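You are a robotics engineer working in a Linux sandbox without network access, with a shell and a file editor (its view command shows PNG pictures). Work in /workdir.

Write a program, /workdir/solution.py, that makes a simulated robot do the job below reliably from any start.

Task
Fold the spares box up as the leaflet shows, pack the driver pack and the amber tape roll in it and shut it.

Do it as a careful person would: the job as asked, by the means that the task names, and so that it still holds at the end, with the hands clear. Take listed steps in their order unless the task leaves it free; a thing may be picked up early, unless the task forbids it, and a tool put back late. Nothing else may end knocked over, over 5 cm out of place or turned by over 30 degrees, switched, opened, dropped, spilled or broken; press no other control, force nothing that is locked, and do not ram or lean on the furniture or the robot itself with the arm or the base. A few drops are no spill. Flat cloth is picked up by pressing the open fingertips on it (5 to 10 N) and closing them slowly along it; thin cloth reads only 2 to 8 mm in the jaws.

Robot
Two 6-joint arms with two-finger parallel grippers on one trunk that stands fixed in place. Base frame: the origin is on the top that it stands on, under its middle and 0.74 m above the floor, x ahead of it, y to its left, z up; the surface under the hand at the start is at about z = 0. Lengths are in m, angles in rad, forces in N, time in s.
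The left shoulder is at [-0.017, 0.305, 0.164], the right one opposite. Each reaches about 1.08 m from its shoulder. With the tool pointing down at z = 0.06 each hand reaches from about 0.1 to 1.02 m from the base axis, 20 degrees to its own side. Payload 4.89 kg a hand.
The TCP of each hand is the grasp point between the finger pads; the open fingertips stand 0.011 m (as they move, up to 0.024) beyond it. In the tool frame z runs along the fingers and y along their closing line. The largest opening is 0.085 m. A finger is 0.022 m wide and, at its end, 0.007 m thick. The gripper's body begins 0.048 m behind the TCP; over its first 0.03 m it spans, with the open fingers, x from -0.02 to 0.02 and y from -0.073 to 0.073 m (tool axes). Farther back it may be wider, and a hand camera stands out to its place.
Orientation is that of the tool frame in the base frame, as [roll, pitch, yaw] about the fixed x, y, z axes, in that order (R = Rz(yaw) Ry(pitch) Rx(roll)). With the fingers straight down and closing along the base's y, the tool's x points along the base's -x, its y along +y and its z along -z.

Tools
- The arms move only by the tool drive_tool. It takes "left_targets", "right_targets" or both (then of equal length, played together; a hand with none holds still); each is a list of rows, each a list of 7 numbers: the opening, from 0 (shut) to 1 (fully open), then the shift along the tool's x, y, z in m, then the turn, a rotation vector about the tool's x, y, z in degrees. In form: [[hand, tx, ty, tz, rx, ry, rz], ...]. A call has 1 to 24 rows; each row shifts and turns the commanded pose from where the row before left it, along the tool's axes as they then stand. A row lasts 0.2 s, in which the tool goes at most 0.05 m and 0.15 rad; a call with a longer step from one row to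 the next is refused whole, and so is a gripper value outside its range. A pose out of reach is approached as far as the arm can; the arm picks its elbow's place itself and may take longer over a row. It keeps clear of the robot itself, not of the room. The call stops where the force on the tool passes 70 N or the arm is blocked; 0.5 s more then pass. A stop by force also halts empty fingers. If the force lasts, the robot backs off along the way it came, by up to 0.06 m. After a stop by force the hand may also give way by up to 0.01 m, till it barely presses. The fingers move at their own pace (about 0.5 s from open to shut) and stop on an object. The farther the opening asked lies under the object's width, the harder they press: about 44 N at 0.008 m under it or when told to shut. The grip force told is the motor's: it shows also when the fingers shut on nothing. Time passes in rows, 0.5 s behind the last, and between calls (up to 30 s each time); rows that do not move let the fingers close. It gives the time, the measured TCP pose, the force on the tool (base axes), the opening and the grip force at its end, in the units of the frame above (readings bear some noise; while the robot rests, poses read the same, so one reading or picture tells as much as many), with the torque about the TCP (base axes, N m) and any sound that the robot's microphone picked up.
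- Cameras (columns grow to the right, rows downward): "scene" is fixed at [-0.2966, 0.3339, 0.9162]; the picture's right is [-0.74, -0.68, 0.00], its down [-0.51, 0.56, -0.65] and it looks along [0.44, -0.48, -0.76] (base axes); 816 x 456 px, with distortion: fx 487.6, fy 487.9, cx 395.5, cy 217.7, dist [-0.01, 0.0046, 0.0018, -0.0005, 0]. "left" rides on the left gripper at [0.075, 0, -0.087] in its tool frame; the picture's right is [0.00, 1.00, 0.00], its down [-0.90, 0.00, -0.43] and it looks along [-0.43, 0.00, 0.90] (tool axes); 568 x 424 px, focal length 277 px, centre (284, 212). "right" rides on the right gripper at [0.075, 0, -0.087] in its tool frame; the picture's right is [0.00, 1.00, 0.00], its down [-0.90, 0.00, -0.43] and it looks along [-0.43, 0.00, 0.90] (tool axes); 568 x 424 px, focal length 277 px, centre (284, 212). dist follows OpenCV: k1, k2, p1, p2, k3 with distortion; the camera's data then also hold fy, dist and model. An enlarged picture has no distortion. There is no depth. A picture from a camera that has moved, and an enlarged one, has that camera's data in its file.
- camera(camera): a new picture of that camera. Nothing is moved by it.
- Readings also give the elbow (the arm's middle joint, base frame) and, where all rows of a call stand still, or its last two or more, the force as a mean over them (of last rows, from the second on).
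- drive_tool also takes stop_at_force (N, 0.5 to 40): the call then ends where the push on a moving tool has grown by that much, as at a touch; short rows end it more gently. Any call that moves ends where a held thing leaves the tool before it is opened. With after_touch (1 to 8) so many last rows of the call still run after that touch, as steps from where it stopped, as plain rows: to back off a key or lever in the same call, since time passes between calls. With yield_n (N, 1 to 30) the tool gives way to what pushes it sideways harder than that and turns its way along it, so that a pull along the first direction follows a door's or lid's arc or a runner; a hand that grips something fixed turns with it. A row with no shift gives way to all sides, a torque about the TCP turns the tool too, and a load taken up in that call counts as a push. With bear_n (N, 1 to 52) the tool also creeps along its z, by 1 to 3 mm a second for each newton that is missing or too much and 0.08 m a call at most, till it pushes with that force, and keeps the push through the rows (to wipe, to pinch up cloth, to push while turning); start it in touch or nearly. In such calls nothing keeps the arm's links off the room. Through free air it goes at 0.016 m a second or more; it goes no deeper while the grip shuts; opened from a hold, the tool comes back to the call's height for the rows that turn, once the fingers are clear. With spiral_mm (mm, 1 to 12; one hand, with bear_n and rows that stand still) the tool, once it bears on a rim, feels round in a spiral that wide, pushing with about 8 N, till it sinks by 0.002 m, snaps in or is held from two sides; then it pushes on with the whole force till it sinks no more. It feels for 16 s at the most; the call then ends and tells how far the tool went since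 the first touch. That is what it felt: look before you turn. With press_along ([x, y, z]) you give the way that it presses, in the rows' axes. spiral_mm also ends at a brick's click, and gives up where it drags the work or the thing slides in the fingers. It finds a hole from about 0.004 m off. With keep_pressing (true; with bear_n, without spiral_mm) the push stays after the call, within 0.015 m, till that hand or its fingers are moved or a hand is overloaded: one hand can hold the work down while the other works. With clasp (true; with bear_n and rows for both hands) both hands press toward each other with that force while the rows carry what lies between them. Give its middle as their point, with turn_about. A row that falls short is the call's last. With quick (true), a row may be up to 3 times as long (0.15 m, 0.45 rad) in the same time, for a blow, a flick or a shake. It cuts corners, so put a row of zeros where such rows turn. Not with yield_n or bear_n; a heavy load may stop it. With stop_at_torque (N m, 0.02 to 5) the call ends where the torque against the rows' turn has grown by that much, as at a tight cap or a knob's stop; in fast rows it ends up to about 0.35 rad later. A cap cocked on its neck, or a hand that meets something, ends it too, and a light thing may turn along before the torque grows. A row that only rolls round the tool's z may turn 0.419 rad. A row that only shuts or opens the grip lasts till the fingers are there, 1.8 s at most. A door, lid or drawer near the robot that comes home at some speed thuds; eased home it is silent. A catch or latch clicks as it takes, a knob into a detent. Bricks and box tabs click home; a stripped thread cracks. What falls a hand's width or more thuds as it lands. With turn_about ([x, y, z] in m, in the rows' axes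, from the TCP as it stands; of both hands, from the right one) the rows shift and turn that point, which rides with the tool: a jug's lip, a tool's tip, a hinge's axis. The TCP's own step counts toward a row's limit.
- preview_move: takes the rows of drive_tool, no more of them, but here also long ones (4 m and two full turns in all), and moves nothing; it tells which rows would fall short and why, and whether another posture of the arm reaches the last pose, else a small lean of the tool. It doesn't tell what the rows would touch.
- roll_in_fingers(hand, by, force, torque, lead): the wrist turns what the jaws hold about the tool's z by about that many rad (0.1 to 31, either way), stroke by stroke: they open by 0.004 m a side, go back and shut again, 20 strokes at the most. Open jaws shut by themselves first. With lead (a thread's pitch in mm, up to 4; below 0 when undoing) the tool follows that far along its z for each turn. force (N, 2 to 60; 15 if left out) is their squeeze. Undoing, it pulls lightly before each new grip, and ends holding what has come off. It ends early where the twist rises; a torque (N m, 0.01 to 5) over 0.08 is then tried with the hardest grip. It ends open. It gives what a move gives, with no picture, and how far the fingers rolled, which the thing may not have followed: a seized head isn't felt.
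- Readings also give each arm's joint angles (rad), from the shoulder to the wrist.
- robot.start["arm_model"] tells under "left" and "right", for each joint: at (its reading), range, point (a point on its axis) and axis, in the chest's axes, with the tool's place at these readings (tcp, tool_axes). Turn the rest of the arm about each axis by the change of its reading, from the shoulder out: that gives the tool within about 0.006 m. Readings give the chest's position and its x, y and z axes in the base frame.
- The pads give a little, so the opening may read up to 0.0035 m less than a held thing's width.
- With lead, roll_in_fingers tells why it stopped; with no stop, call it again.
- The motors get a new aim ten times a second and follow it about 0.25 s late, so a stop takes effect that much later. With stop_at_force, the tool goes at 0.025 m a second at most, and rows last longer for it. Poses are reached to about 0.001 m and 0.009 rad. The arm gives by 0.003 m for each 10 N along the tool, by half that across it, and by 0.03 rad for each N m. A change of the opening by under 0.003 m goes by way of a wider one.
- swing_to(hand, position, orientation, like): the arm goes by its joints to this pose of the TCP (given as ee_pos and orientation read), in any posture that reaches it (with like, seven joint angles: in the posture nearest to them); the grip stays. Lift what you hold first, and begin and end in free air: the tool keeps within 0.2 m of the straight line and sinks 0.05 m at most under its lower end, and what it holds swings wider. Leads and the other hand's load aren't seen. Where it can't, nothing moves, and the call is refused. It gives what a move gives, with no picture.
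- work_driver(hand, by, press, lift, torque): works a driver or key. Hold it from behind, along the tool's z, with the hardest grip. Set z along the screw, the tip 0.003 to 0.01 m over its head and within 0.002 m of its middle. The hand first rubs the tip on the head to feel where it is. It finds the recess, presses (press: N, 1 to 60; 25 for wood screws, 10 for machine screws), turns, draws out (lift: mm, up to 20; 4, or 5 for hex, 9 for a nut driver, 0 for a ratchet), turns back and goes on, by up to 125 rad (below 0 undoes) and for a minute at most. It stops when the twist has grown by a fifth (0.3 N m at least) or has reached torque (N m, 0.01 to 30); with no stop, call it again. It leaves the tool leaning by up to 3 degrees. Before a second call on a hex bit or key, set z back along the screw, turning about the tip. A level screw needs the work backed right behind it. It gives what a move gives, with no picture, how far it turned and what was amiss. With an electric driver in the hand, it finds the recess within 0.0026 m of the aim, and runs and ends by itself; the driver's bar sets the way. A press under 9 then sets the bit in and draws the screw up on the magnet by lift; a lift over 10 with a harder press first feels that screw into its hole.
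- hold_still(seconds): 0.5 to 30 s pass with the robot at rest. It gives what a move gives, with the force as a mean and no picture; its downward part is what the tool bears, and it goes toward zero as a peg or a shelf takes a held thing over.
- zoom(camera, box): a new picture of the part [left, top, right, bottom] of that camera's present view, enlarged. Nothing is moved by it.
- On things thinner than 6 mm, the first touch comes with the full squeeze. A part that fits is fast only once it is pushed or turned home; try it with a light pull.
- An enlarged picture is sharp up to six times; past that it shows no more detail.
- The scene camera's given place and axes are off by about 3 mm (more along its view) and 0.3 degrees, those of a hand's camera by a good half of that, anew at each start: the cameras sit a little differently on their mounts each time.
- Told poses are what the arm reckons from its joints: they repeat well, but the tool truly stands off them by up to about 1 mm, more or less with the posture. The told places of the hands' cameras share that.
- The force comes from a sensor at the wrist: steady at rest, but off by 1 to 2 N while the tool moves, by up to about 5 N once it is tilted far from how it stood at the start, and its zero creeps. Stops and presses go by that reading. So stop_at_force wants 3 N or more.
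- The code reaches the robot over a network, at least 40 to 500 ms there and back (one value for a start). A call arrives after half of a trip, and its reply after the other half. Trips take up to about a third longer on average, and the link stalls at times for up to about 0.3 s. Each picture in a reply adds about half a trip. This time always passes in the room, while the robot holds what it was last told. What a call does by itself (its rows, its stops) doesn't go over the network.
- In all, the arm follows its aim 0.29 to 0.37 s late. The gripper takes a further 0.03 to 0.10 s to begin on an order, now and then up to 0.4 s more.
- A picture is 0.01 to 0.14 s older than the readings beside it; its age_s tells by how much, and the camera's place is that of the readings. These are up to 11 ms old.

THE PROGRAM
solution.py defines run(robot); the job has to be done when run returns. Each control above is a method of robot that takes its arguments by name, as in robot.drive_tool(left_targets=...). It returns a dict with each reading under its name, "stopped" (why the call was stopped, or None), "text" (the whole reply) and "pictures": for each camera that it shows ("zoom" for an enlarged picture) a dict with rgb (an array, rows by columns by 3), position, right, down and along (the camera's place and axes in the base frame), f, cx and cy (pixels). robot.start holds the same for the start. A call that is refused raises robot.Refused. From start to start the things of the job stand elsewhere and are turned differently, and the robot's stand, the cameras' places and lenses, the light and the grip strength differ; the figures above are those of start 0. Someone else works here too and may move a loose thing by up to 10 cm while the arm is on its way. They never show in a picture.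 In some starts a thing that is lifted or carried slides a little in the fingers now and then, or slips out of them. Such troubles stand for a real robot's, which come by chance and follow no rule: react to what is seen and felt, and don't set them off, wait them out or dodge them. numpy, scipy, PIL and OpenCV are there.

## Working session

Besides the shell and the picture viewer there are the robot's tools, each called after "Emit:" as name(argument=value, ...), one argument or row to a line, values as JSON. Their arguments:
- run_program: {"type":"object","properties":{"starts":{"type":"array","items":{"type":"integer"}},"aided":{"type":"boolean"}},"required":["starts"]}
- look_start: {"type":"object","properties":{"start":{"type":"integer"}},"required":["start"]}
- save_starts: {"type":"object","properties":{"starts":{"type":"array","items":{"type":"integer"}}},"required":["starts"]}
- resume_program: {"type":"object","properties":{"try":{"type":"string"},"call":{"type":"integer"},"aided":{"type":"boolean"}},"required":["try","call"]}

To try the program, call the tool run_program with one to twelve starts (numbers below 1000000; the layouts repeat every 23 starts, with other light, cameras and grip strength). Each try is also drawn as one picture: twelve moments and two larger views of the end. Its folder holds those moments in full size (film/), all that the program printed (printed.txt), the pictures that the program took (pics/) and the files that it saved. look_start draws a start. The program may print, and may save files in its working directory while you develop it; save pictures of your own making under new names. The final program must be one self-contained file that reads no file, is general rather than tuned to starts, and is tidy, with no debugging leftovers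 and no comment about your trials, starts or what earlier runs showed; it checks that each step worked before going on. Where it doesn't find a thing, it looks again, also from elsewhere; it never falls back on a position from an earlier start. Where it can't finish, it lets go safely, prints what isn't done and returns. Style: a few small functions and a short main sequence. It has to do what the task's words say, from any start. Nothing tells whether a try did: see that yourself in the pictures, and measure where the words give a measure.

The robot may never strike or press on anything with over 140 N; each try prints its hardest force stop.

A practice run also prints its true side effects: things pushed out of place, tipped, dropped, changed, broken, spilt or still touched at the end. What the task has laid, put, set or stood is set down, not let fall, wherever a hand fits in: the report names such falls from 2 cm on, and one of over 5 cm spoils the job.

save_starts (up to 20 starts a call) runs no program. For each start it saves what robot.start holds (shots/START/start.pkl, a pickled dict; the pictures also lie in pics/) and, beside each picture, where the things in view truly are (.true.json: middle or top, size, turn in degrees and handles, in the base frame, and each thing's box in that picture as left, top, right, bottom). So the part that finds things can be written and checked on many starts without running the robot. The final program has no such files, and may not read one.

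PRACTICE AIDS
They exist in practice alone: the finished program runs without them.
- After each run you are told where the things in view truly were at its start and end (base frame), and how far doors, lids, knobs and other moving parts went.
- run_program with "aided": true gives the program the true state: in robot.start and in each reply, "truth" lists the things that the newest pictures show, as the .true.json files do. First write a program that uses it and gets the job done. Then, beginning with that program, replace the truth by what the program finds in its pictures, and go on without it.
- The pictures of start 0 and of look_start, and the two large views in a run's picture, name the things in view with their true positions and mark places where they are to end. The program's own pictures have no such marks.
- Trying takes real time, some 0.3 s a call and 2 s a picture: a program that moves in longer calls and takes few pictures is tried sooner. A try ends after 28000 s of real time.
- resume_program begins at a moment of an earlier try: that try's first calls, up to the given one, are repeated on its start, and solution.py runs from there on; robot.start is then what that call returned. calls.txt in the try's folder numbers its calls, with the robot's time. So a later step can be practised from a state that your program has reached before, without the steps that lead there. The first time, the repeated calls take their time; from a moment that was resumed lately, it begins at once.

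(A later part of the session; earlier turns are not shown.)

Emit:
run_program(
  starts=[13,15,16,17,18,19,20,21,22,24,25,37],
  aided=true,
)

```text
start 13: the program ran to its end; ended at 1124 s after 489 calls; force stops 6, the hardest at 70 N; side effects: none; picture: runs/087_start13/film.png
truly, at the start (base frame, m): spares box middle [0.034, -0.165, 0.002], turned 176.0 degrees; driver pack middle [0.269, 0.199, 0.009], turned -49.0 degrees; spares box inside top [0.034, -0.167, 0.003], turned 176.0 degrees; amber tape roll middle [0.297, -0.029, 0.008], turned 121.0 degrees; box leaflet middle [0.497, -0.135, 0.133], turned -79.0 degrees; motor carton middle [0.63, -0.74, 0.06], turned -94.0 degrees; spares box left front ear middle [0.154, -0.066, 0.002], turned to -0.0 degrees (shut 90.0, open 0.0); spares box left side middle [0.145, -0.174, 0.002], turned to 0.0 degrees (shut 90.0, open 0.0)
truly, at the end (base frame, m): spares box middle [0.349, 0.185, 0.002], turned 139.0 degrees; spares box inside top [0.348, 0.184, 0.003], turned 139.0 degrees; spares box right lid wing middle [0.287, 0.235, 0.034], turned to 94.8 degrees (shut 90.0, open 0.0); spares box left lid wing middle [0.409, 0.128, 0.034], turned to 90.2 degrees (shut 90.0, open 0.0); spares box lid middle [0.345, 0.18, 0.053], turned to 92.0 degrees (shut 90.0, open 0.0); spares box right side middle [0.284, 0.242, 0.027], turned to 89.8 degrees (shut 90.0, open 0.0); spares box left side middle [0.415, 0.128, 0.027], turned to 89.8 degrees (shut 90.0, open 0.0); spares box right back ear middle [0.254, 0.164, 0.027], turned to 89.4 degrees (shut 90.0, open 0.0); spares box wall top middle [0.401, 0.244, 0.052], turned to 93.8 degrees (shut 90.0, open 0.0); spares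 box back wall middle [0.295, 0.123, 0.027], turned to 87.5 degrees (shut 90.0, open 0.0); spares box lid flap middle [0.396, 0.238, 0.033], turned to 87.6 degrees (shut 90.0, open 0.0); spares box inner wall middle [0.399, 0.241, 0.027], turned to 85.3 degrees (shut 90.0, open 0.0); spares box front wall middle [0.403, 0.246, 0.027], turned to 89.5 degrees (shut 90.0, open 0.0); box leaflet middle [0.497, -0.135, 0.133], turned -79.0 degrees
truly, parts that move: spares box left front ear turns from 90 (shut) to 0 (open) degrees: -0 at the start, -14 to 141 on the way, 89.6 at the end; spares box left side turns from 90 (shut) to 0 (open) degrees: 0 at the start, 0 to 141.4 on the way, 89.8 at the end; spares box front wall turns from 90 (shut) to 0 (open) degrees: -0 at the start, -0.1 to 90.5 on the way, 89.5 at the end; spares box wall top turns from 90 (shut) to 0 (open) degrees: -0 at the start, -0 to 97 on the way, 93.8 at the end; spares box inner wall turns from 90 (shut) to 0 (open) degrees: -0 at the start, -0 to 100.6 on the way, 85.3 at the end; spares box right front ear turns from 90 (shut) to 0 (open) degrees: -0 at the start, -17.3 to 138.4 on the way, 89.6 at the end; spares box right side turns from 90 (shut) to 0 (open) degrees: 0 at the start, 0 to 142.3 on the way, 89.8 at the end; spares box left back ear turns from 90 (shut) to 0 (open) degrees: 0 at the start, -14 to 150.8 on the way, 89.6 at the end

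start 15: the program ran to its end; ended at 1003 s after 433 calls; force stops 0; side effects: none; picture: runs/087_start15/film.png
truly, at the start (base frame, m): spares box middle [0.191, -0.008, 0.002], turned -166.0 degrees; driver pack middle [0.25, 0.268, 0.009], turned 99.0 degrees; spares box inside top [0.191, -0.01, 0.003], turned -166.0 degrees; amber tape roll middle [0.052, 0.276, 0.008], turned -41.0 degrees; spares box left side middle [0.3, 0.019, 0.002], turned to 0.0 degrees (shut 90.0, open 0.0); spares box left front ear middle [0.273, 0.123, 0.002], turned to -0.0 degrees (shut 90.0, open 0.0); spares box left back ear middle [0.326, -0.085, 0.002], turned to 0.0 degrees (shut 90.0, open 0.0); box leaflet middle [0.508, -0.186, 0.133], turned -108.0 degrees; spares box front wall middle [0.165, 0.096, 0.002], turned to -0.0 degrees (shut 90.0, open 0.0); spares box wall top middle [0.158, 0.124, 0.002], turned to -0.0 degrees (shut 90.0, open 0.0); spares box back wall middle [0.217, -0.112, 0.002], turned to -0.0 degrees (shut 90.0, open 0.0); spares box inner wall middle [0.151, 0.151, 0.002], turned to -0.0 degrees (shut 90.0, open 0.0); spares box left lid wing middle [0.341, -0.19, 0.002], turned to 0.0 degrees (shut 90.0, open 0.0); spares box lid middle [0.242, -0.211, 0.002], turned to 0.0 degrees (shut 90.0, open 0.0); spares box right side middle [0.082, -0.036, 0.002], turned to 0.0 degrees (shut 90.0, open 0.0); spares box right front ear middle [0.056, 0.068, 0.002], turned to -0.0 degrees (shut 90.0, open 0.0)
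truly, at the end (base frame, m): spares box lid middle [0.276, 0.085, 0.054], turned to 91.2 degrees (shut 90.0, open 0.0); spares box wall top middle [0.279, 0.171, 0.052], turned to 92.8 degrees (shut 90.0, open 0.0); spares box lid flap middle [0.278, 0.163, 0.035], turned to 88.3 degrees (shut 90.0, open 0.0); spares box right lid wing middle [0.195, 0.092, 0.035], turned to 94.0 degrees (shut 90.0, open 0.0); spares box inner wall middle [0.278, 0.167, 0.027], turned to 86.4 degrees (shut 90.0, open 0.0); spares box front wall middle [0.279, 0.174, 0.027], turned to 89.5 degrees (shut 90.0, open 0.0); spares box right side middle [0.189, 0.096, 0.027], turned to 89.6 degrees (shut 90.0, open 0.0); spares box left lid wing middle [0.358, 0.086, 0.035], turned to 90.0 degrees (shut 90.0, open 0.0); spares box left side middle [0.363, 0.09, 0.027], turned to 89.6 degrees (shut 90.0, open 0.0); spares box back wall middle [0.273, 0.01, 0.027], turned to 87.4 degrees (shut 90.0, open 0.0); box leaflet middle [0.508, -0.186, 0.133], turned -108.0 degrees
truly, parts that move: spares box left side turns from 90 (shut) to 0 (open) degrees: 0 at the start, 0 to 140.9 on the way, 89.6 at the end; spares box left front ear turns from 90 (shut) to 0 (open) degrees: -0 at the start, -13 to 141.5 on the way, 89.6 at the end; spares box left back ear turns from 90 (shut) to 0 (open) degrees: 0 at the start, -13 to 149.3 on the way, 89.4 at the end; spares box front wall turns from 90 (shut) to 0 (open) degrees: -0 at the start, -0.1 to 90.5 on the way, 89.5 at the end; spares box wall top turns from 90 (shut) to 0 (open) degrees: -0 at the start, -0 to 97 on the way, 92.8 at the end; spares box back wall turns from 90 (shut) to 0 (open) degrees: -0 at the start, -0.3 to 90.5 on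 the way, 87.4 at the end; spares box inner wall turns from 90 (shut) to 0 (open) degrees: -0 at the start, -0 to 100.2 on the way, 86.4 at the end; spares box left lid wing turns from 90 (shut) to 0 (open) degrees: 0 at the start, 0 to 158.8 on the way, 90 at the end

start 16: the program ran to its end; ended at 1028 s after 457 calls; force stops 1, the hardest at 70 N; side effects: none; picture: runs/087_start16/film.png
truly, at the start (base frame, m): spares box middle [0.175, -0.055, 0.002], turned -178.0 degrees; driver pack middle [0.136, 0.26, 0.009], turned 115.0 degrees; spares box inside top [0.175, -0.057, 0.003], turned -178.0 degrees; amber tape roll middle [0.245, 0.208, 0.008], turned 70.0 degrees; box leaflet middle [0.527, -0.122, 0.133], turned -91.0 degrees; spares box left side middle [0.287, -0.052, 0.002], turned to 0.0 degrees (shut 90.0, open 0.0); spares box left back ear middle [0.29, -0.159, 0.002], turned to 0.0 degrees (shut 90.0, open 0.0); spares box left front ear middle [0.284, 0.055, 0.002], turned to -0.0 degrees (shut 90.0, open 0.0); spares box left lid wing middle [0.282, -0.265, 0.002], turned to 0.0 degrees (shut 90.0, open 0.0); motor unit middle [0.26, 1.08, 0.025], turned -90.0 degrees
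truly, at the end (base frame, m): spares box middle [0.286, 0.095, 0.002], turned 175.0 degrees; spares box inside top [0.286, 0.093, 0.003], turned 175.0 degrees; spares box wall top middle [0.293, 0.173, 0.052], turned to 92.5 degrees (shut 90.0, open 0.0); spares box lid middle [0.285, 0.088, 0.053], turned to 92.1 degrees (shut 90.0, open 0.0); spares box lid flap middle [0.292, 0.165, 0.033], turned to 87.5 degrees (shut 90.0, open 0.0); spares box inner wall middle [0.293, 0.169, 0.027], turned to 86.7 degrees (shut 90.0, open 0.0); spares box front wall middle [0.293, 0.176, 0.027], turned to 89.5 degrees (shut 90.0, open 0.0); spares box right lid wing middle [0.205, 0.098, 0.033], turned to 92.5 degrees (shut 90.0, open 0.0); spares box right side middle [0.2, 0.103, 0.027], turned to 89.6 degrees (shut 90.0, open 0.0); spares box back wall middle [0.278, 0.012, 0.027], turned to 87.5 degrees (shut 90.0, open 0.0); spares box left lid wing middle [0.367, 0.083, 0.033], turned to 90.2 degrees (shut 90.0, open 0.0); spares box left side middle [0.372, 0.087, 0.027], turned to 89.6 degrees (shut 90.0, open 0.0); box leaflet middle [0.527, -0.122, 0.133], turned -91.0 degrees
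truly, parts that move: spares box left side turns from 90 (shut) to 0 (open) degrees: 0 at the start, 0 to 142.5 on the way, 89.6 at the end; spares box left back ear turns from 90 (shut) to 0 (open) degrees: 0 at the start, -18 to 149.5 on the way, 89.4 at the end; spares box left front ear turns from 90 (shut) to 0 (open) degrees: -0 at the start, -18 to 140.7 on the way, 89.6 at the end; spares box left lid wing turns from 90 (shut) to 0 (open) degrees: 0 at the start, 0 to 158.9 on the way, 90.2 at the end; spares box back wall turns from 90 (shut) to 0 (open) degrees: -0 at the start, -0.2 to 90.5 on the way, 87.5 at the end; spares box front wall turns from 90 (shut) to 0 (open) degrees: -0 at the start, -0.1 to 90.5 on the way, 89.5 at the end; spares box wall top turns from 90 (shut) to 0 (open) degrees: -0 at the start, -0 to 96.6 on the way, 92.5 at the end; spares box right front ear turns from 90 (shut) to 0 (open) degrees: -0 at the start, -10 to 139.9 on the way, 89.6 at the end

start 17: the program ran to its end; ended at 625 s after 253 calls; force stops 0; side effects: none; picture: runs/087_start17/film.png
truly, at the start (base frame, m): spares box middle [0.126, -0.174, 0.002], turned 169.0 degrees; driver pack middle [0.086, 0.184, 0.009], turned -161.0 degrees; spares box inside top [0.126, -0.176, 0.003], turned 169.0 degrees; amber tape roll middle [0.259, 0.094, 0.008], turned 9.0 degrees; box leaflet middle [0.521, -0.107, 0.133], turned -104.0 degrees; motor carton middle [0.63, -0.74, 0.06], turned -94.0 degrees; spares box left lid wing middle [0.187, -0.402, 0.002], turned to 0.0 degrees (shut 90.0, open 0.0)
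truly, at the end (base frame, m): spares box middle [0.253, 0.017, 0.002], turned 162.0 degrees; driver pack middle [0.086, 0.184, 0.009], turned -161.0 degrees; spares box inside top [0.253, 0.015, 0.003], turned 162.0 degrees; spares box inner wall middle [0.281, 0.1, 0.057], turned to 49.5 degrees (shut 90.0, open 0.0); spares box wall top middle [0.289, 0.123, 0.045], turned to 57.3 degrees (shut 90.0, open 0.0); spares box left back ear middle [0.286, -0.077, 0.029], turned to 88.9 degrees (shut 90.0, open 0.0); spares box left side middle [0.337, -0.011, 0.027], turned to 85.6 degrees (shut 90.0, open 0.0); spares box left front ear middle [0.335, 0.075, 0.029], turned to 84.2 degrees (shut 90.0, open 0.0); spares box right front ear middle [0.222, 0.113, 0.03], turned to 82.8 degrees (shut 90.0, open 0.0); spares box right side middle [0.169, 0.045, 0.027], turned to 83.7 degrees (shut 90.0, open 0.0); spares box right back ear middle [0.171, -0.038, 0.03], turned to 90.5 degrees (shut 90.0, open 0.0); spares box front wall middle [0.284, 0.109, 0.022], turned to 51.2 degrees (shut 90.0, open 0.0); spares box left lid wing middle [0.283, -0.217, 0.002], turned to 0.1 degrees (shut 90.0, open 0.0); spares box lid middle [0.187, -0.182, 0.002], turned to 0.0 degrees (shut 90.0, open 0.0); spares box back wall middle [0.22, -0.085, 0.002], turned to -0.0 degrees (shut 90.0, open 0.0); spares box lid flap middle [0.157, -0.274, 0.002], turned to 0.0 degrees (shut 90.0, open 0.0)
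truly, parts that move: spares box left lid wing turns from 90 (shut) to 0 (open) degrees: 0 at the start, 0 to 0.1 on the way, 0.1 at the end; spares box left side turns from 90 (shut) to 0 (open) degrees: 0 at the start, 0 to 142.7 on the way, 85.6 at the end; spares box right side turns from 90 (shut) to 0 (open) degrees: 0 at the start, 0 to 139.7 on the way, 83.7 at the end; spares box front wall turns from 90 (shut) to 0 (open) degrees: -0 at the start, -0.1 to 89.6 on the way, 51.2 at the end; spares box right front ear turns from 90 (shut) to 0 (open) degrees: -0 at the start, -10.5 to 139.5 on the way, 82.8 at the end; spares box back wall turns from 90 (shut) to 0 (open) degrees: -0 at the start, -0.3 to 2.6 on the way, -0 at the end; spares box right back ear turns from 90 (shut) to 0 (open) degrees: 0 at the start, -10.5 to 152.1 on the way, 90.5 at the end; spares box wall top turns from 90 (shut) to 0 (open) degrees: -0 at the start, -0 to 97.3 on the way, 57.3 at the end

start 18: the program ran to its end; ended at 524 s after 233 calls; force stops 2, the hardest at 70 N; side effects: none; picture: runs/087_start18/film.png
truly, at the start (base frame, m): spares box middle [0.161, -0.044, 0.002], turned 173.0 degrees; spares box inside top [0.161, -0.045, 0.003], turned 173.0 degrees; amber tape roll middle [0.254, 0.224, 0.008], turned -159.0 degrees; box leaflet middle [0.532, -0.064, 0.133], turned -70.0 degrees; spares box left front ear middle [0.285, 0.05, 0.002], turned to -0.0 degrees (shut 90.0, open 0.0); spares box left side middle [0.273, -0.057, 0.002], turned to 0.0 degrees (shut 90.0, open 0.0); clogged hot end middle [0.38, 1.07, 0.06], turned -90.0 degrees; spares box left back ear middle [0.26, -0.163, 0.002], turned to 0.0 degrees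 (shut 90.0, open 0.0); spares box front wall middle [0.174, 0.063, 0.002], turned to -0.0 degrees (shut 90.0, open 0.0); spares box wall top middle [0.177, 0.092, 0.002], turned to -0.0 degrees (shut 90.0, open 0.0); new hot end middle [0.38, 1.11, 0.06], turned -90.0 degrees; spares box inner wall middle [0.181, 0.12, 0.002], turned to -0.0 degrees (shut 90.0, open 0.0)
truly, at the end (base frame, m): spares box middle [0.288, -0.082, 0.002], turned -160.0 degrees; driver pack middle [0.179, 0.325, 0.009], turned 44.0 degrees; spares box inside top [0.289, -0.083, 0.003], turned -160.0 degrees; amber tape roll middle [0.254, 0.224, 0.008], turned -159.0 degrees; spares box inner wall middle [0.241, 0.047, 0.054], turned to 1.4 degrees (shut 90.0, open 0.0); spares box wall top middle [0.244, 0.039, 0.026], turned to 47.0 degrees (shut 90.0, open 0.0); spares box left back ear middle [0.373, -0.134, 0.031], turned to 90.0 degrees (shut 90.0, open 0.0); spares box left front ear middle [0.318, 0.017, 0.031], turned to 82.0 degrees (shut 90.0, open 0.0); spares box right back ear middle [0.257, -0.177, 0.031], turned to 89.5 degrees (shut 90.0, open 0.0); spares box right front ear middle [0.202, -0.025, 0.031], turned to 81.1 degrees (shut 90.0, open 0.0); spares box front wall middle [0.252, 0.017, 0.012], turned to 24.9 degrees (shut 90.0, open 0.0); spares box back wall middle [0.325, -0.182, 0.002], turned to -0.0 degrees (shut 90.0, open 0.0); spares box left side middle [0.373, -0.051, 0.027], turned to 82.1 degrees (shut 90.0, open 0.0); spares box right side middle [0.203, -0.113, 0.027], turned to 81.1 degrees (shut 90.0, open 0.0); spares box lid middle [0.36, -0.278, 0.002], turned to 0.0 degrees (shut 90.0, open 0.0); box leaflet middle [0.532, -0.064, 0.133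], turned -70.0 degrees
truly, parts that move: spares box left front ear turns from 90 (shut) to 0 (open) degrees: -0 at the start, -13.8 to 139.1 on the way, 82 at the end; spares box left side turns from 90 (shut) to 0 (open) degrees: 0 at the start, 0 to 141.3 on the way, 82.1 at the end; spares box left back ear turns from 90 (shut) to 0 (open) degrees: 0 at the start, -13.8 to 151.5 on the way, 90 at the end; spares box front wall turns from 90 (shut) to 0 (open) degrees: -0 at the start, -1.2 to 60.3 on the way, 24.9 at the end; spares box wall top turns from 90 (shut) to 0 (open) degrees: -0 at the start, -0 to 82.7 on the way, 47 at the end; spares box inner wall turns from 90 (shut) to 0 (open) degrees: -0 at the start, -1.5 to 13.6 on the way, 1.4 at the end; spares box right front ear turns from 90 (shut) to 0 (open) degrees: -0 at the start, -11.8 to 137 on the way, 81.1 at the end; spares box right side turns from 90 (shut) to 0 (open) degrees: 0 at the start, 0 to 140.3 on the way, 81.1 at the end

start 19: the program ran to its end; ended at 959 s after 423 calls; force stops 0; side effects: none; picture: runs/087_start19/film.png
truly, at the start (base frame, m): spares box middle [0.193, -0.157, 0.002], turned 157.0 degrees; driver pack middle [0.386, 0.22, 0.009], turned 67.0 degrees; spares box inside top [0.192, -0.158, 0.003], turned 157.0 degrees; amber tape roll middle [0.072, 0.214, 0.008], turned -169.0 degrees; box leaflet middle [0.495, -0.212, 0.133], turned -85.0 degrees; spares box left front ear middle [0.338, -0.102, 0.002], turned to -0.0 degrees (shut 90.0, open 0.0); spares box left side middle [0.296, -0.201, 0.002], turned to 0.0 degrees (shut 90.0, open 0.0)
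truly, at the end (base frame, m): spares box middle [0.263, 0.044, 0.002], turned -172.0 degrees; spares box right lid wing middle [0.182, 0.029, 0.034], turned to 89.7 degrees (shut 90.0, open 0.0); spares box left lid wing middle [0.343, 0.051, 0.034], turned to 96.1 degrees (shut 90.0, open 0.0); spares box right side middle [0.177, 0.032, 0.027], turned to 89.6 degrees (shut 90.0, open 0.0); spares box left side middle [0.349, 0.056, 0.027], turned to 89.6 degrees (shut 90.0, open 0.0); spares box lid middle [0.264, 0.037, 0.053], turned to 91.8 degrees (shut 90.0, open 0.0); spares box wall top middle [0.253, 0.122, 0.052], turned to 92.6 degrees (shut 90.0, open 0.0); spares box lid flap middle [0.254, 0.114, 0.033], turned to 87.8 degrees (shut 90.0, open 0.0); spares box back wall middle [0.274, -0.038, 0.027], turned to 87.5 degrees (shut 90.0, open 0.0); spares box inner wall middle [0.253, 0.118, 0.027], turned to 86.6 degrees (shut 90.0, open 0.0); spares box front wall middle [0.252, 0.125, 0.027], turned to 89.5 degrees (shut 90.0, open 0.0); box leaflet middle [0.495, -0.212, 0.133], turned -85.0 degrees
truly, parts that move: spares box left front ear turns from 90 (shut) to 0 (open) degrees: -0 at the start, -14.1 to 140.7 on the way, 89.6 at the end; spares box left side turns from 90 (shut) to 0 (open) degrees: 0 at the start, 0 to 141.4 on the way, 89.6 at the end; spares box wall top turns from 90 (shut) to 0 (open) degrees: -0 at the start, -0 to 97.2 on the way, 92.6 at the end; spares box front wall turns from 90 (shut) to 0 (open) degrees: -0 at the start, -0.1 to 90.5 on the way, 89.5 at the end; spares box inner wall turns from 90 (shut) to 0 (open) degrees: -0 at the start, -0 to 101.5 on the way, 86.6 at the end; spares box right front ear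 turns from 90 (shut) to 0 (open) degrees: -0 at the start, -13 to 139.2 on the way, 89.6 at the end; spares box right side turns from 90 (shut) to 0 (open) degrees: 0 at the start, 0 to 140.9 on the way, 89.6 at the end; spares box back wall turns from 90 (shut) to 0 (open) degrees: -0 at the start, -0.2 to 90.5 on the way, 87.5 at the end

start 20: the program ran to its end; ended at 1111 s after 416 calls; force stops 0; side effects: none; picture: runs/087_start20/film.png
truly, at the start (base frame, m): spares box middle [0.174, -0.143, 0.002], turned 162.0 degrees; driver pack middle [0.218, 0.156, 0.009], turned 11.0 degrees; spares box inside top [0.174, -0.145, 0.003], turned 162.0 degrees; amber tape roll middle [0.061, 0.147, 0.008], turned -178.0 degrees; motor carton middle [0.68, -0.69, 0.06], turned -94.0 degrees; box leaflet middle [0.513, -0.03, 0.133], turned -99.0 degrees
truly, at the end (base frame, m): spares box middle [0.298, 0.089, 0.002], turned 173.0 degrees; spares box lid middle [0.297, 0.082, 0.053], turned to 91.8 degrees (shut 90.0, open 0.0); spares box wall top middle [0.307, 0.167, 0.052], turned to 92.6 degrees (shut 90.0, open 0.0); spares box left lid wing middle [0.379, 0.076, 0.034], turned to 90.2 degrees (shut 90.0, open 0.0); spares box lid flap middle [0.306, 0.159, 0.033], turned to 87.8 degrees (shut 90.0, open 0.0); spares box back wall middle [0.288, 0.007, 0.027], turned to 87.5 degrees (shut 90.0, open 0.0); spares box front wall middle [0.307, 0.17, 0.027], turned to 89.5 degrees (shut 90.0, open 0.0); spares box inner wall middle [0.306, 0.163, 0.027], turned to 86.6 degrees (shut 90.0, open 0.0); spares box left side middle [0.384, 0.079, 0.027], turned to 89.7 degrees (shut 90.0, open 0.0); spares box right back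 ear middle [0.231, 0.018, 0.027], turned to 89.4 degrees (shut 90.0, open 0.0); spares box right lid wing middle [0.217, 0.095, 0.034], turned to 93.7 degrees (shut 90.0, open 0.0); spares box right side middle [0.212, 0.099, 0.027], turned to 89.7 degrees (shut 90.0, open 0.0); box leaflet middle [0.513, -0.03, 0.133], turned -99.0 degrees
truly, parts that move: spares box back wall turns from 90 (shut) to 0 (open) degrees: -0 at the start, -0.5 to 90.5 on the way, 87.5 at the end; spares box right back ear turns from 90 (shut) to 0 (open) degrees: 0 at the start, -14.1 to 150.6 on the way, 89.4 at the end; spares box lid turns from 90 (shut) to 0 (open) degrees: 0 at the start, -2.7 to 91.8 on the way, 91.8 at the end; spares box left back ear turns from 90 (shut) to 0 (open) degrees: 0 at the start, -13.7 to 151.8 on the way, 89.8 at the end; spares box right side turns from 90 (shut) to 0 (open) degrees: 0 at the start, 0 to 141.4 on the way, 89.7 at the end; spares box left side turns from 90 (shut) to 0 (open) degrees: 0 at the start, 0 to 141.2 on the way, 89.7 at the end; spares box right lid wing turns from 90 (shut) to 0 (open) degrees: 0 at the start, 0 to 156.8 on the way, 93.7 at the end; spares box left lid wing turns from 90 (shut) to 0 (open) degrees: 0 at the start, 0 to 156.9 on the way, 90.2 at the end

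start 21: the program ran to its end; ended at 1167 s after 515 calls; force stops 0; side effects: none; picture: runs/087_start21/film.png
truly, at the start (base frame, m): spares box middle [0.062, -0.172, 0.002], turned -157.0 degrees; driver pack middle [0.234, 0.242, 0.009], turned 103.0 degrees; spares box inside top [0.063, -0.174, 0.003], turned -157.0 degrees; amber tape roll middle [0.125, 0.118, 0.008], turned 71.0 degrees; box leaflet middle [0.438, -0.122, 0.133], turned -97.0 degrees; spares box left lid wing middle [0.238, -0.329, 0.002], turned to 0.0 degrees (shut 90.0, open 0.0); motor carton middle [0.63, -0.74, 0.06], turned -94.0 degrees; spares box left back ear middle [0.207, -0.227, 0.002], turned to 0.0 degrees (shut 90.0, open 0.0); spares box lid middle [0.143, -0.365, 0.002], turned to 0.0 degrees (shut 90.0, open 0.0)
truly, at the end (base frame, m): spares box middle [0.397, 0.268, 0.002], turned 120.0 degrees; spares box lid middle [0.391, 0.265, 0.054], turned to 91.5 degrees (shut 90.0, open 0.0); spares box right lid wing middle [0.354, 0.337, 0.034], turned to 93.7 degrees (shut 90.0, open 0.0); spares box back wall middle [0.325, 0.227, 0.027], turned to 87.5 degrees (shut 90.0, open 0.0); spares box right side middle [0.354, 0.344, 0.027], turned to 89.6 degrees (shut 90.0, open 0.0); spares box left lid wing middle [0.435, 0.195, 0.034], turned to 89.9 degrees (shut 90.0, open 0.0); spares box left side middle [0.44, 0.193, 0.027], turned to 89.6 degrees (shut 90.0, open 0.0); spares box wall top middle [0.465, 0.307, 0.052], turned to 91.9 degrees (shut 90.0, open 0.0); spares box lid flap middle [0.458, 0.303, 0.034], turned to 88.0 degrees (shut 90.0, open 0.0); spares box inner wall middle [0.462, 0.306, 0.027], turned to 87.3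 degrees (shut 90.0, open 0.0); spares box front wall middle [0.468, 0.309, 0.027], turned to 89.4 degrees (shut 90.0, open 0.0); box leaflet middle [0.438, -0.122, 0.133], turned -97.0 degrees
truly, parts that move: spares box left lid wing turns from 90 (shut) to 0 (open) degrees: 0 at the start, 0 to 159.8 on the way, 89.9 at the end; spares box left back ear turns from 90 (shut) to 0 (open) degrees: 0 at the start, -18.2 to 149.5 on the way, 89.4 at the end; spares box lid turns from 90 (shut) to 0 (open) degrees: 0 at the start, -2.7 to 91.5 on the way, 91.5 at the end; spares box left front ear turns from 90 (shut) to 0 (open) degrees: -0 at the start, -18.2 to 139.5 on the way, 89.6 at the end; spares box front wall turns from 90 (shut) to 0 (open) degrees: -0 at the start, -0.3 to 90.5 on the way, 89.4 at the end; spares box wall top turns from 90 (shut) to 0 (open) degrees: -0 at the start, -0 to 94.2 on the way, 91.9 at the end; spares box inner wall turns from 90 (shut) to 0 (open) degrees: -0 at the start, -0 to 108.1 on the way, 87.3 at the end; spares box left side turns from 90 (shut) to 0 (open) degrees: 0 at the start, 0 to 142.6 on the way, 89.6 at the end

start 22: the program ran to its end; ended at 927 s after 409 calls; force stops 0; side effects: none; picture: runs/087_start22/film.png
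truly, at the start (base frame, m): spares box middle [0.231, -0.123, 0.002], turned -173.0 degrees; spares box inside top [0.231, -0.125, 0.003], turned -173.0 degrees; amber tape roll middle [0.085, 0.134, 0.008], turned -92.0 degrees; box leaflet middle [0.576, -0.098, 0.133], turned -91.0 degrees; spares box left back ear middle [0.356, -0.215, 0.002], turned to 0.0 degrees (shut 90.0, open 0.0); spares box left side middle [0.342, -0.109, 0.002], turned to 0.0 degrees (shut 90.0, open 0.0); spares box left lid wing middle [0.359, -0.321, 0.002], turned to 0.0 degrees (shut 90.0, open 0.0); spares box left front ear middle [0.328, -0.002, 0.002], turned to -0.0 degrees (shut 90.0, open 0.0); spares box back wall middle [0.245, -0.229, 0.002], turned to -0.0 degrees (shut 90.0, open 0.0); spares box lid middle [0.257, -0.331, 0.002], turned to 0.0 degrees (shut 90.0, open 0.0); spares box inner wall middle [0.21, 0.04, 0.002], turned to -0.0 degrees (shut 90.0, open 0.0); spares box wall top middle [0.214, 0.012, 0.002], turned to -0.0 degrees (shut 90.0, open 0.0)
truly, at the end (base frame, m): spares box middle [0.371, 0.215, 0.002], turned 156.0 degrees; spares box lid middle [0.368, 0.209, 0.053], turned to 92.0 degrees (shut 90.0, open 0.0); spares box right lid wing middle [0.296, 0.245, 0.034], turned to 93.8 degrees (shut 90.0, open 0.0); spares box back wall middle [0.337, 0.14, 0.027], turned to 87.5 degrees (shut 90.0, open 0.0); spares box right side middle [0.292, 0.25, 0.027], turned to 89.8 degrees (shut 90.0, open 0.0); spares box left lid wing middle [0.444, 0.178, 0.034], turned to 90.2 degrees (shut 90.0, open 0.0); spares box left side middle [0.45, 0.18, 0.027], turned to 89.8 degrees (shut 90.0, open 0.0); spares box wall top middle [0.403,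 0.287, 0.052], turned to 93.8 degrees (shut 90.0, open 0.0); spares box right back ear middle [0.286, 0.167, 0.027], turned to 89.6 degrees (shut 90.0, open 0.0); spares box lid flap middle [0.399, 0.279, 0.033], turned to 87.6 degrees (shut 90.0, open 0.0); spares box inner wall middle [0.401, 0.283, 0.027], turned to 85.4 degrees (shut 90.0, open 0.0); spares box front wall middle [0.404, 0.29, 0.027], turned to 89.5 degrees (shut 90.0, open 0.0); box leaflet middle [0.576, -0.098, 0.133], turned -91.0 degrees
truly, parts that move: spares box left back ear turns from 90 (shut) to 0 (open) degrees: 0 at the start, -17 to 152.9 on the way, 90 at the end; spares box left side turns from 90 (shut) to 0 (open) degrees: 0 at the start, 0 to 142.2 on the way, 89.8 at the end; spares box left lid wing turns from 90 (shut) to 0 (open) degrees: 0 at the start, 0 to 158.6 on the way, 90.2 at the end; spares box left front ear turns from 90 (shut) to 0 (open) degrees: -0 at the start, -17 to 138.8 on the way, 89.6 at the end; spares box back wall turns from 90 (shut) to 0 (open) degrees: -0 at the start, -0.3 to 90.5 on the way, 87.5 at the end; spares box lid turns from 90 (shut) to 0 (open) degrees: 0 at the start, -2.7 to 92 on the way, 92 at the end; spares box inner wall turns from 90 (shut) to 0 (open) degrees: -0 at the start, -0 to 100.3 on the way, 85.4 at the end; spares box wall top turns from 90 (shut) to 0 (open) degrees: -0 at the start, -0 to 97.2 on the way, 93.8 at the end

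start 24: the program ran to its end; ended at 683 s after 261 calls; force stops 0; side effects: none; picture: runs/087_start24/film.png
truly, at the start (base frame, m): spares box middle [0.02, -0.24, 0.002], turned -18.0 degrees; driver pack middle [0.208, -0.421, 0.009], turned -19.0 degrees; spares box inside top [0.021, -0.238, 0.003], turned -18.0 degrees; amber tape roll middle [0.115, -0.649, 0.008], turned 26.0 degrees; spares box right lid wing middle [0.181, -0.068, 0.002], turned to 0.0 degrees (shut 90.0, open 0.0); spares box right back ear middle [0.159, -0.172, 0.002], turned to 0.0 degrees (shut 90.0, open 0.0); spares box lid flap middle [0.113, 0.052, 0.002], turned to 0.0 degrees (shut 90.0, open 0.0); spares box lid middle [0.083, -0.04, 0.002], turned to 0.0 degrees (shut 90.0, open 0.0)
truly, at the end (base frame, m): spares box middle [0.193, 0.167, 0.002], turned -1.0 degrees; driver pack middle [0.234, -0.578, 0.009], turned -18.0 degrees; spares box inside top [0.193, 0.169, 0.003], turned -1.0 degrees; amber tape roll middle [0.115, -0.649, 0.008], turned 26.0 degrees; spares box right back ear middle [0.254, 0.245, 0.029], turned to 89.3 degrees (shut 90.0, open 0.0); spares box left back ear middle [0.133, 0.246, 0.03], turned to 90.2 degrees (shut 90.0, open 0.0); spares box right side middle [0.281, 0.166, 0.027], turned to 86.3 degrees (shut 90.0, open 0.0); spares box left side middle [0.103, 0.169, 0.027], turned to 82.7 degrees (shut 90.0, open 0.0); spares box right front ear middle [0.251, 0.085, 0.029], turned to 82.5 degrees (shut 90.0, open 0.0); spares box left front ear middle [0.131, 0.086, 0.031], turned to 82.4 degrees (shut 90.0, open 0.0); spares box inner wall middle [0.191, 0.03, 0.052], turned to 1.4 degrees (shut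 90.0, open 0.0); spares box back wall middle [0.194, 0.275, 0.002], turned to 0.0 degrees (shut 90.0, open 0.0); spares box front wall middle [0.192, 0.062, 0.012], turned to 23.2 degrees (shut 90.0, open 0.0); spares box wall top middle [0.191, 0.038, 0.025], turned to 48.6 degrees (shut 90.0, open 0.0); spares box lid middle [0.196, 0.377, 0.002], turned to -0.0 degrees (shut 90.0, open 0.0); spares box right lid wing middle [0.297, 0.379, 0.002], turned to 0.1 degrees (shut 90.0, open 0.0)
truly, parts that move: spares box right lid wing turns from 90 (shut) to 0 (open) degrees: 0 at the start, 0 to 0.1 on the way, 0.1 at the end; spares box right back ear turns from 90 (shut) to 0 (open) degrees: 0 at the start, -20.9 to 150 on the way, 89.3 at the end; spares box lid flap turns from 90 (shut) to 0 (open) degrees: 0 at the start, 0 to 0 on the way, -0 at the end; spares box lid turns from 90 (shut) to 0 (open) degrees: 0 at the start, -0.2 to 0.4 on the way, -0 at the end; spares box back wall turns from 90 (shut) to 0 (open) degrees: -0 at the start, -0 to 0.2 on the way, 0 at the end; spares box right side turns from 90 (shut) to 0 (open) degrees: 0 at the start, 0 to 143.6 on the way, 86.3 at the end; spares box left back ear turns from 90 (shut) to 0 (open) degrees: 0 at the start, -14.9 to 151.5 on the way, 90.2 at the end; spares box left side turns from 90 (shut) to 0 (open) degrees: 0 at the start, 0 to 141.8 on the way, 82.7 at the end

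start 25: the program ran to its end; ended at 928 s after 422 calls; force stops 1, the hardest at 70 N; side effects: none; picture: runs/087_start25/film.png
truly, at the start (base frame, m): spares box middle [0.153, -0.072, 0.002], turned 175.0 degrees; driver pack middle [0.117, 0.243, 0.009], turned 83.0 degrees; spares box inside top [0.153, -0.074, 0.003], turned 175.0 degrees; box leaflet middle [0.545, -0.066, 0.133], turned -89.0 degrees; spares box left side middle [0.264, -0.083, 0.002], turned to 0.0 degrees (shut 90.0, open 0.0); spares box left back ear middle [0.254, -0.189, 0.002], turned to 0.0 degrees (shut 90.0, open 0.0)
truly, at the end (base frame, m): spares box wall top middle [0.308, 0.147, 0.052], turned to 92.7 degrees (shut 90.0, open 0.0); spares box lid middle [0.306, 0.062, 0.053], turned to 91.9 degrees (shut 90.0, open 0.0); spares box lid flap middle [0.308, 0.139, 0.033], turned to 87.7 degrees (shut 90.0, open 0.0); spares box left lid wing middle [0.388, 0.063, 0.034], turned to 90.3 degrees (shut 90.0, open 0.0); spares box front wall middle [0.309, 0.151, 0.027], turned to 89.5 degrees (shut 90.0, open 0.0); spares box inner wall middle [0.308, 0.143, 0.027], turned to 86.5 degrees (shut 90.0, open 0.0); box leaflet middle [0.545, -0.066, 0.133], turned -89.0 degrees; spares box back wall middle [0.304, -0.014, 0.027], turned to 87.5 degrees (shut 90.0, open 0.0); spares box left side middle [0.393, 0.066, 0.027], turned to 89.9 degrees (shut 90.0, open 0.0); spares box right lid wing middle [0.224, 0.067, 0.034], turned to 90.3 degrees (shut 90.0, open 0.0); spares box right side middle [0.22, 0.071, 0.027], turned to 89.8 degrees (shut 90.0, open 0.0)
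truly, parts that move: spares box left side turns from 90 (shut) to 0 (open) degrees: 0 at the start, 0 to 143.4 on the way, 89.9 at the end; spares box left back ear turns from 90 (shut) to 0 (open) degrees: 0 at the start, -20.3 to 151 on the way, 89.5 at the end; spares box left front ear turns from 90 (shut) to 0 (open) degrees: -0 at the start, -20.4 to 141.9 on the way, 89.6 at the end; spares box front wall turns from 90 (shut) to 0 (open) degrees: -0 at the start, -0.1 to 90.5 on the way, 89.5 at the end; spares box wall top turns from 90 (shut) to 0 (open) degrees: -0 at the start, -0 to 98.4 on the way, 92.7 at the end; spares box inner wall turns from 90 (shut) to 0 (open) degrees: -0 at the start, -0 to 100.5 on the way, 86.5 at the end; spares box right front ear turns from 90 (shut) to 0 (open) degrees: -0 at the start, -12.7 to 138.4 on the way, 89.6 at the end; spares box back wall turns from 90 (shut) to 0 (open) degrees: -0 at the start, -0.3 to 90.5 on the way, 87.5 at the end

start 37: the program ran to its end; ended at 1021 s after 448 calls; force stops 1, the hardest at 70 N; side effects: none; picture: runs/087_start37/film.png
truly, at the start (base frame, m): spares box middle [0.078, 0.233, 0.002], turned 158.0 degrees; driver pack middle [0.307, 0.521, 0.009], turned -8.0 degrees; spares box inside top [0.078, 0.231, 0.003], turned 158.0 degrees; amber tape roll middle [0.162, 0.622, 0.008], turned 63.0 degrees; box leaflet middle [0.492, 0.183, 0.133], turned -99.0 degrees; spares box left side middle [0.182, 0.191, 0.002], turned to -0.0 degrees (shut 90.0, open 0.0)
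truly, at the end (base frame, m): spares box middle [0.351, -0.218, 0.002], turned 39.0 degrees; spares box wall top middle [0.4, -0.279, 0.052], turned to 92.8 degrees (shut 90.0, open 0.0); spares box left lid wing middle [0.286, -0.265, 0.034], turned to 94.5 degrees (shut 90.0, open 0.0); spares box left side middle [0.283, -0.272, 0.027], turned to 89.6 degrees (shut 90.0, open 0.0); spares box lid flap middle [0.395, -0.273, 0.033], turned to 87.7 degrees (shut 90.0, open 0.0); spares box front wall middle [0.402, -0.282, 0.027], turned to 89.5 degrees (shut 90.0, open 0.0); spares box lid middle [0.346, -0.212, 0.053], turned to 91.9 degrees (shut 90.0, open 0.0); spares box inner wall middle [0.397, -0.276, 0.027], turned to 86.4 degrees (shut 90.0, open 0.0); spares box left back ear middle [0.256, -0.193, 0.027], turned to 89.4 degrees (shut 90.0, open 0.0); spares box back wall middle [0.299, -0.154, 0.027], turned to 87.5 degrees (shut 90.0, open 0.0); spares box right lid wing middle [0.412, -0.164, 0.034], turned to 90.1 degrees (shut 90.0, open 0.0); spares box right side middle [0.418, -0.164, 0.027], turned to 89.6 degrees (shut 90.0, open 0.0); spares box right back ear middle [0.347, -0.121, 0.027], turned to 89.8 degrees (shut 90.0, open 0.0); motor carton middle [0.68, -0.39, 0.06], turned -94.0 degrees
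truly, parts that move: spares box left side turns from 90 (shut) to 0 (open) degrees: -0 at the start, -0 to 142.9 on the way, 89.6 at the end; spares box back wall turns from 90 (shut) to 0 (open) degrees: -0 at the start, -0.4 to 90.5 on the way, 87.5 at the end; spares box front wall turns from 90 (shut) to 0 (open) degrees: -0 at the start, -0.1 to 90 on the way, 89.5 at the end; spares box right side turns from 90 (shut) to 0 (open) degrees: -0 at the start, -0 to 140.8 on the way, 89.6 at the end; spares box wall top turns from 90 (shut) to 0 (open) degrees: -0 at the start, -0 to 97.2 on the way, 92.8 at the end; spares box left back ear turns from 90 (shut) to 0 (open) degrees: 0 at the start, -19 to 151.2 on the way, 89.4 at the end; spares box left front ear turns from 90 (shut) to 0 (open) degrees: -0 at the start, -19 to 136.8 on the way, 89.6 at the end; spares box right back ear turns from 90 (shut) to 0 (open) degrees: 0 at the start, -12.9 to 152.3 on the way, 89.8 at the end
```

```bash
cd /workdir/dev; ./s
```

```text
[13=13] -1.6,-1.0,-0.2 walls [-1. 1.] x -0.11 0.73 clutter 2276 slide pack roll slide {t=193 left passed its limit a [0.1875 0.1225 0.0271]} {t=196 left passed its limit  [0.19   0.125  0.0269]} {t=200 left passed its limit  [0.1881 0.1222 0.0267]} [FAILED in slide_box : the left arm was held up (stopped in row 19 (left hand): the] slide S- S+ {t=330 left passed its limit a [0.0573 0.151  0.0238]} FE- BE- slide FE+ BE+ hook pack tuck cc W- W+ {t=846 left passed its limit a [0.1057 0.1204 0.0266]} flap {t=908 right passed its limit  [ 0.1386 -0.0867  0.024 ]} loosen pack roll shut [end t 1123.8 cpu 54] err 1.3
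[15=15] 1.8,0.4,0.8 walls [-1. 1.] x -0.055 0.775 clutter 2267 S- slide pack S+ FE- FE+ BE- BE+ hook<RIM=1/46> tuck cc W- W+ W+ slide flap loosen pack roll shut [end t 1002.3 cpu 57] err 2.7
[16=16] -4.3,-0.6,-0.2 walls [-1. 1.] x -0.055 0.78 clutter 2280 S- slide pack roll S+ FE- FE+ BE- BE+ hook<RIM=1/46> tuck cc W- W+ {t=667 right passed its limit  [ 0.09   -0.1428  0.0237]} slide flap loosen pack roll shut shut [_run(robot)] [~~~~^^^^^^^] [File "solution.py", line 1460, in run] [attempt(rig, stages, tries)] [~~~~~~~^^^^^^^^^^^^^^^^^^^^] [File "solution.py", line 1451, in attempt] [views = look(rig, None if step == "tuck" and rig.clicks >= 2 else before)] [File "solution.py", line 1541, in g] [try: r=f(*a,**k)] [~^^^^^^^^] [File "solution.py", line 1247, in look] [fits = [measure_box(views, guess, shapes + [{}] * (count > 1)) for guess in guesses]] [~~~~~~~~~~~^^^^^^^^^^^^^^^^^^^^^^^^^^^^^^^^^^^^^^^^^^^] [File "solution.py", line 678, in measure_box] [fixed = list(LOCKED) * (folds.get("inner") == LOCKED["inner"]) + ["wing-", "wing+", "flap"] * (folds.get("lid", 0) > 75)] [~~~~~~~~~~~~~~~~~~~~~~~~~~~^~~~~~~~~~~~~~~~~~~~~~~~~~~~] [TypeError: can't multiply sequence by non-int of type 'numpy.bool'] [] [end t 1027.8 cpu 57] err 2.0
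[17=17] -1.8,0.2,0.0 walls [-1. 1.] x -0.11 0.725 clutter 2307 S- slide roll S+ FE- FE+ BE- BE+ hook tuck [l last):] [File "solution.py", line 1569, in run] [try: _run(robot)] [~~~~^^^^^^^] [File "solution.py", line 1460, in run] [attempt(rig, stages, tries)] [~~~~~~~^^^^^^^^^^^^^^^^^^^^] [File "solution.py", line 1451, in attempt] [views = look(rig, None if step == "tuck" and rig.clicks >= 2 else before)] [File "solution.py", line 1541, in g] [try: r=f(*a,**k)] [~^^^^^^^^] [File "solution.py", line 1247, in look] [fits = [measure_box(views, guess, shapes + [{}] * (count > 1)) for guess in guesses]] [~~~~~~~~~~~^^^^^^^^^^^^^^^^^^^^^^^^^^^^^^^^^^^^^^^^^^^] [File "solution.py", line 678, in measure_box] [fixed = list(LOCKED) * (folds.get("inner") == LOCKED["inner"]) + ["wing-", "wing+", "flap"] * (folds.get("lid", 0) > 75)] [~~~~~~~~~~~~~^~~~~~~~~~~~~~~~~~~~~~~~~~~~~~~~~~~~~~~~~] [TypeError: can't multiply sequence by non-int of type 'numpy.bool'] [] [end t 624.3 cpu 35] err 1.1
[18=18] 0.6,1.6,1.2 walls [-1. 1.] x -0.06 0.785 clutter 2067 S- slide S+ FE- FE+ BE- BE+ hook {t=416 left passed its limit a [0.221  0.1051 0.024 ]} hook {t=476 left passed its limit a [0.22   0.1085 0.0242]} [l last):] [File "solution.py", line 1569, in run] [try: _run(robot)] [~~~~^^^^^^^] [File "solution.py", line 1460, in run] [attempt(rig, stages, tries)] [~~~~~~~^^^^^^^^^^^^^^^^^^^^] [File "solution.py", line 1451, in attempt] [views = look(rig, None if step == "tuck" and rig.clicks >= 2 else before)] [File "solution.py", line 1541, in g] [try: r=f(*a,**k)] [~^^^^^^^^] [File "solution.py", line 1247, in look] [fits = [measure_box(views, guess, shapes + [{}] * (count > 1)) for guess in guesses]] [~~~~~~~~~~~^^^^^^^^^^^^^^^^^^^^^^^^^^^^^^^^^^^^^^^^^^^] [File "solution.py", line 678, in measure_box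] [fixed = list(LOCKED) * (folds.get("inner") == LOCKED["inner"]) + ["wing-", "wing+", "flap"] * (folds.get("lid", 0) > 75)] [~~~~~~~~~~~~~^~~~~~~~~~~~~~~~~~~~~~~~~~~~~~~~~~~~~~~~~] [TypeError: can't multiply sequence by non-int of type 'numpy.bool'] [] [end t 523.5 cpu 33] err 2.3
[19=19] -0.4,0.2,0.2 walls [-1. 1.] x -0.055 0.78 clutter 1905 S- S+ FE- FE+ slide pack BE- BE+ hook<RIM=1/28> tuck cc W- W+ slide flap loosen pack roll shut [end t 957.9 cpu 52] err 2.1
[20=20](n2 a0.93) -1.4,3.1,0.6 walls [-1. 1.] x -0.055 0.785 clutter 2223 S- S+ FE- slide pack FE+ BE- BE+ hook tuck cc W- W+ slide flap loosen pack roll shut [end t 1109.4 cpu 51] err 2.6
[21=21] -0.3,0.7,1.0 walls [-1. 1.] x -0.11 0.73 clutter 2377 slide S- S+ slide roll FE- BE- BE+ slide pack FE+ hook tuck cc W+ slide pack roll W- flap loosen pack roll [lost] roll shut [end t 1166.2 cpu 69] err 2.1
[22=22] 1.7,0.5,1.4 walls [-1. 1.] x -0.06 0.785 clutter 2090 S- S+ FE- FE+ BE- slide pack BE+ hook tuck cc W- W+ flap loosen pack roll shut [end t 927.0 cpu 48] err 2.4
[24=1] leaflet None None walls [-1. 0.505] x -0.07 0.3 clutter 1 slide pack S- S+ BE- BE+ slide FE- FE+ slide hook slide [l last):] [File "solution.py", line 1569, in run] [try: _run(robot)] [~~~~^^^^^^^] [File "solution.py", line 1460, in run] [attempt(rig, stages, tries)] [~~~~~~~^^^^^^^^^^^^^^^^^^^^] [File "solution.py", line 1451, in attempt] [views = look(rig, None if step == "tuck" and rig.clicks >= 2 else before)] [File "solution.py", line 1541, in g] [try: r=f(*a,**k)] [~^^^^^^^^] [File "solution.py", line 1247, in look] [fits = [measure_box(views, guess, shapes + [{}] * (count > 1)) for guess in guesses]] [~~~~~~~~~~~^^^^^^^^^^^^^^^^^^^^^^^^^^^^^^^^^^^^^^^^^^^] [File "solution.py", line 678, in measure_box] [fixed = list(LOCKED) * (folds.get("inner")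 == LOCKED["inner"]) + ["wing-", "wing+", "flap"] * (folds.get("lid", 0) > 75)] [~~~~~~~~~~~~~^~~~~~~~~~~~~~~~~~~~~~~~~~~~~~~~~~~~~~~~~] [TypeError: can't multiply sequence by non-int of type 'numpy.bool'] [] [end t 681.8 cpu 39] err 2.0
[25=2] 2.3,1.4,1.0 walls [-1. 1.] x -0.055 0.785 clutter 2246 S- slide roll S+ FE- FE+ BE- BE+ hook tuck cc W- slide W+ {t=684 right passed its limit  [ 0.1566 -0.171   0.0238]} flap loosen pack roll shut [end t 928.1 cpu 53] err 2.4
[37=14] -2.2,2.0,0.6 walls [-0.555 1. ] x -0.07 0.78 clutter 1900 slide {t=100 left passed its limit a [0.1268 0.2103 0.0292]} S- S+ FE- FE+ slide BE- slide BE+ hook tuck cc slide W- W+ flap loosen pack roll shut [end t 1020.7 cpu 64] err 7.4
```

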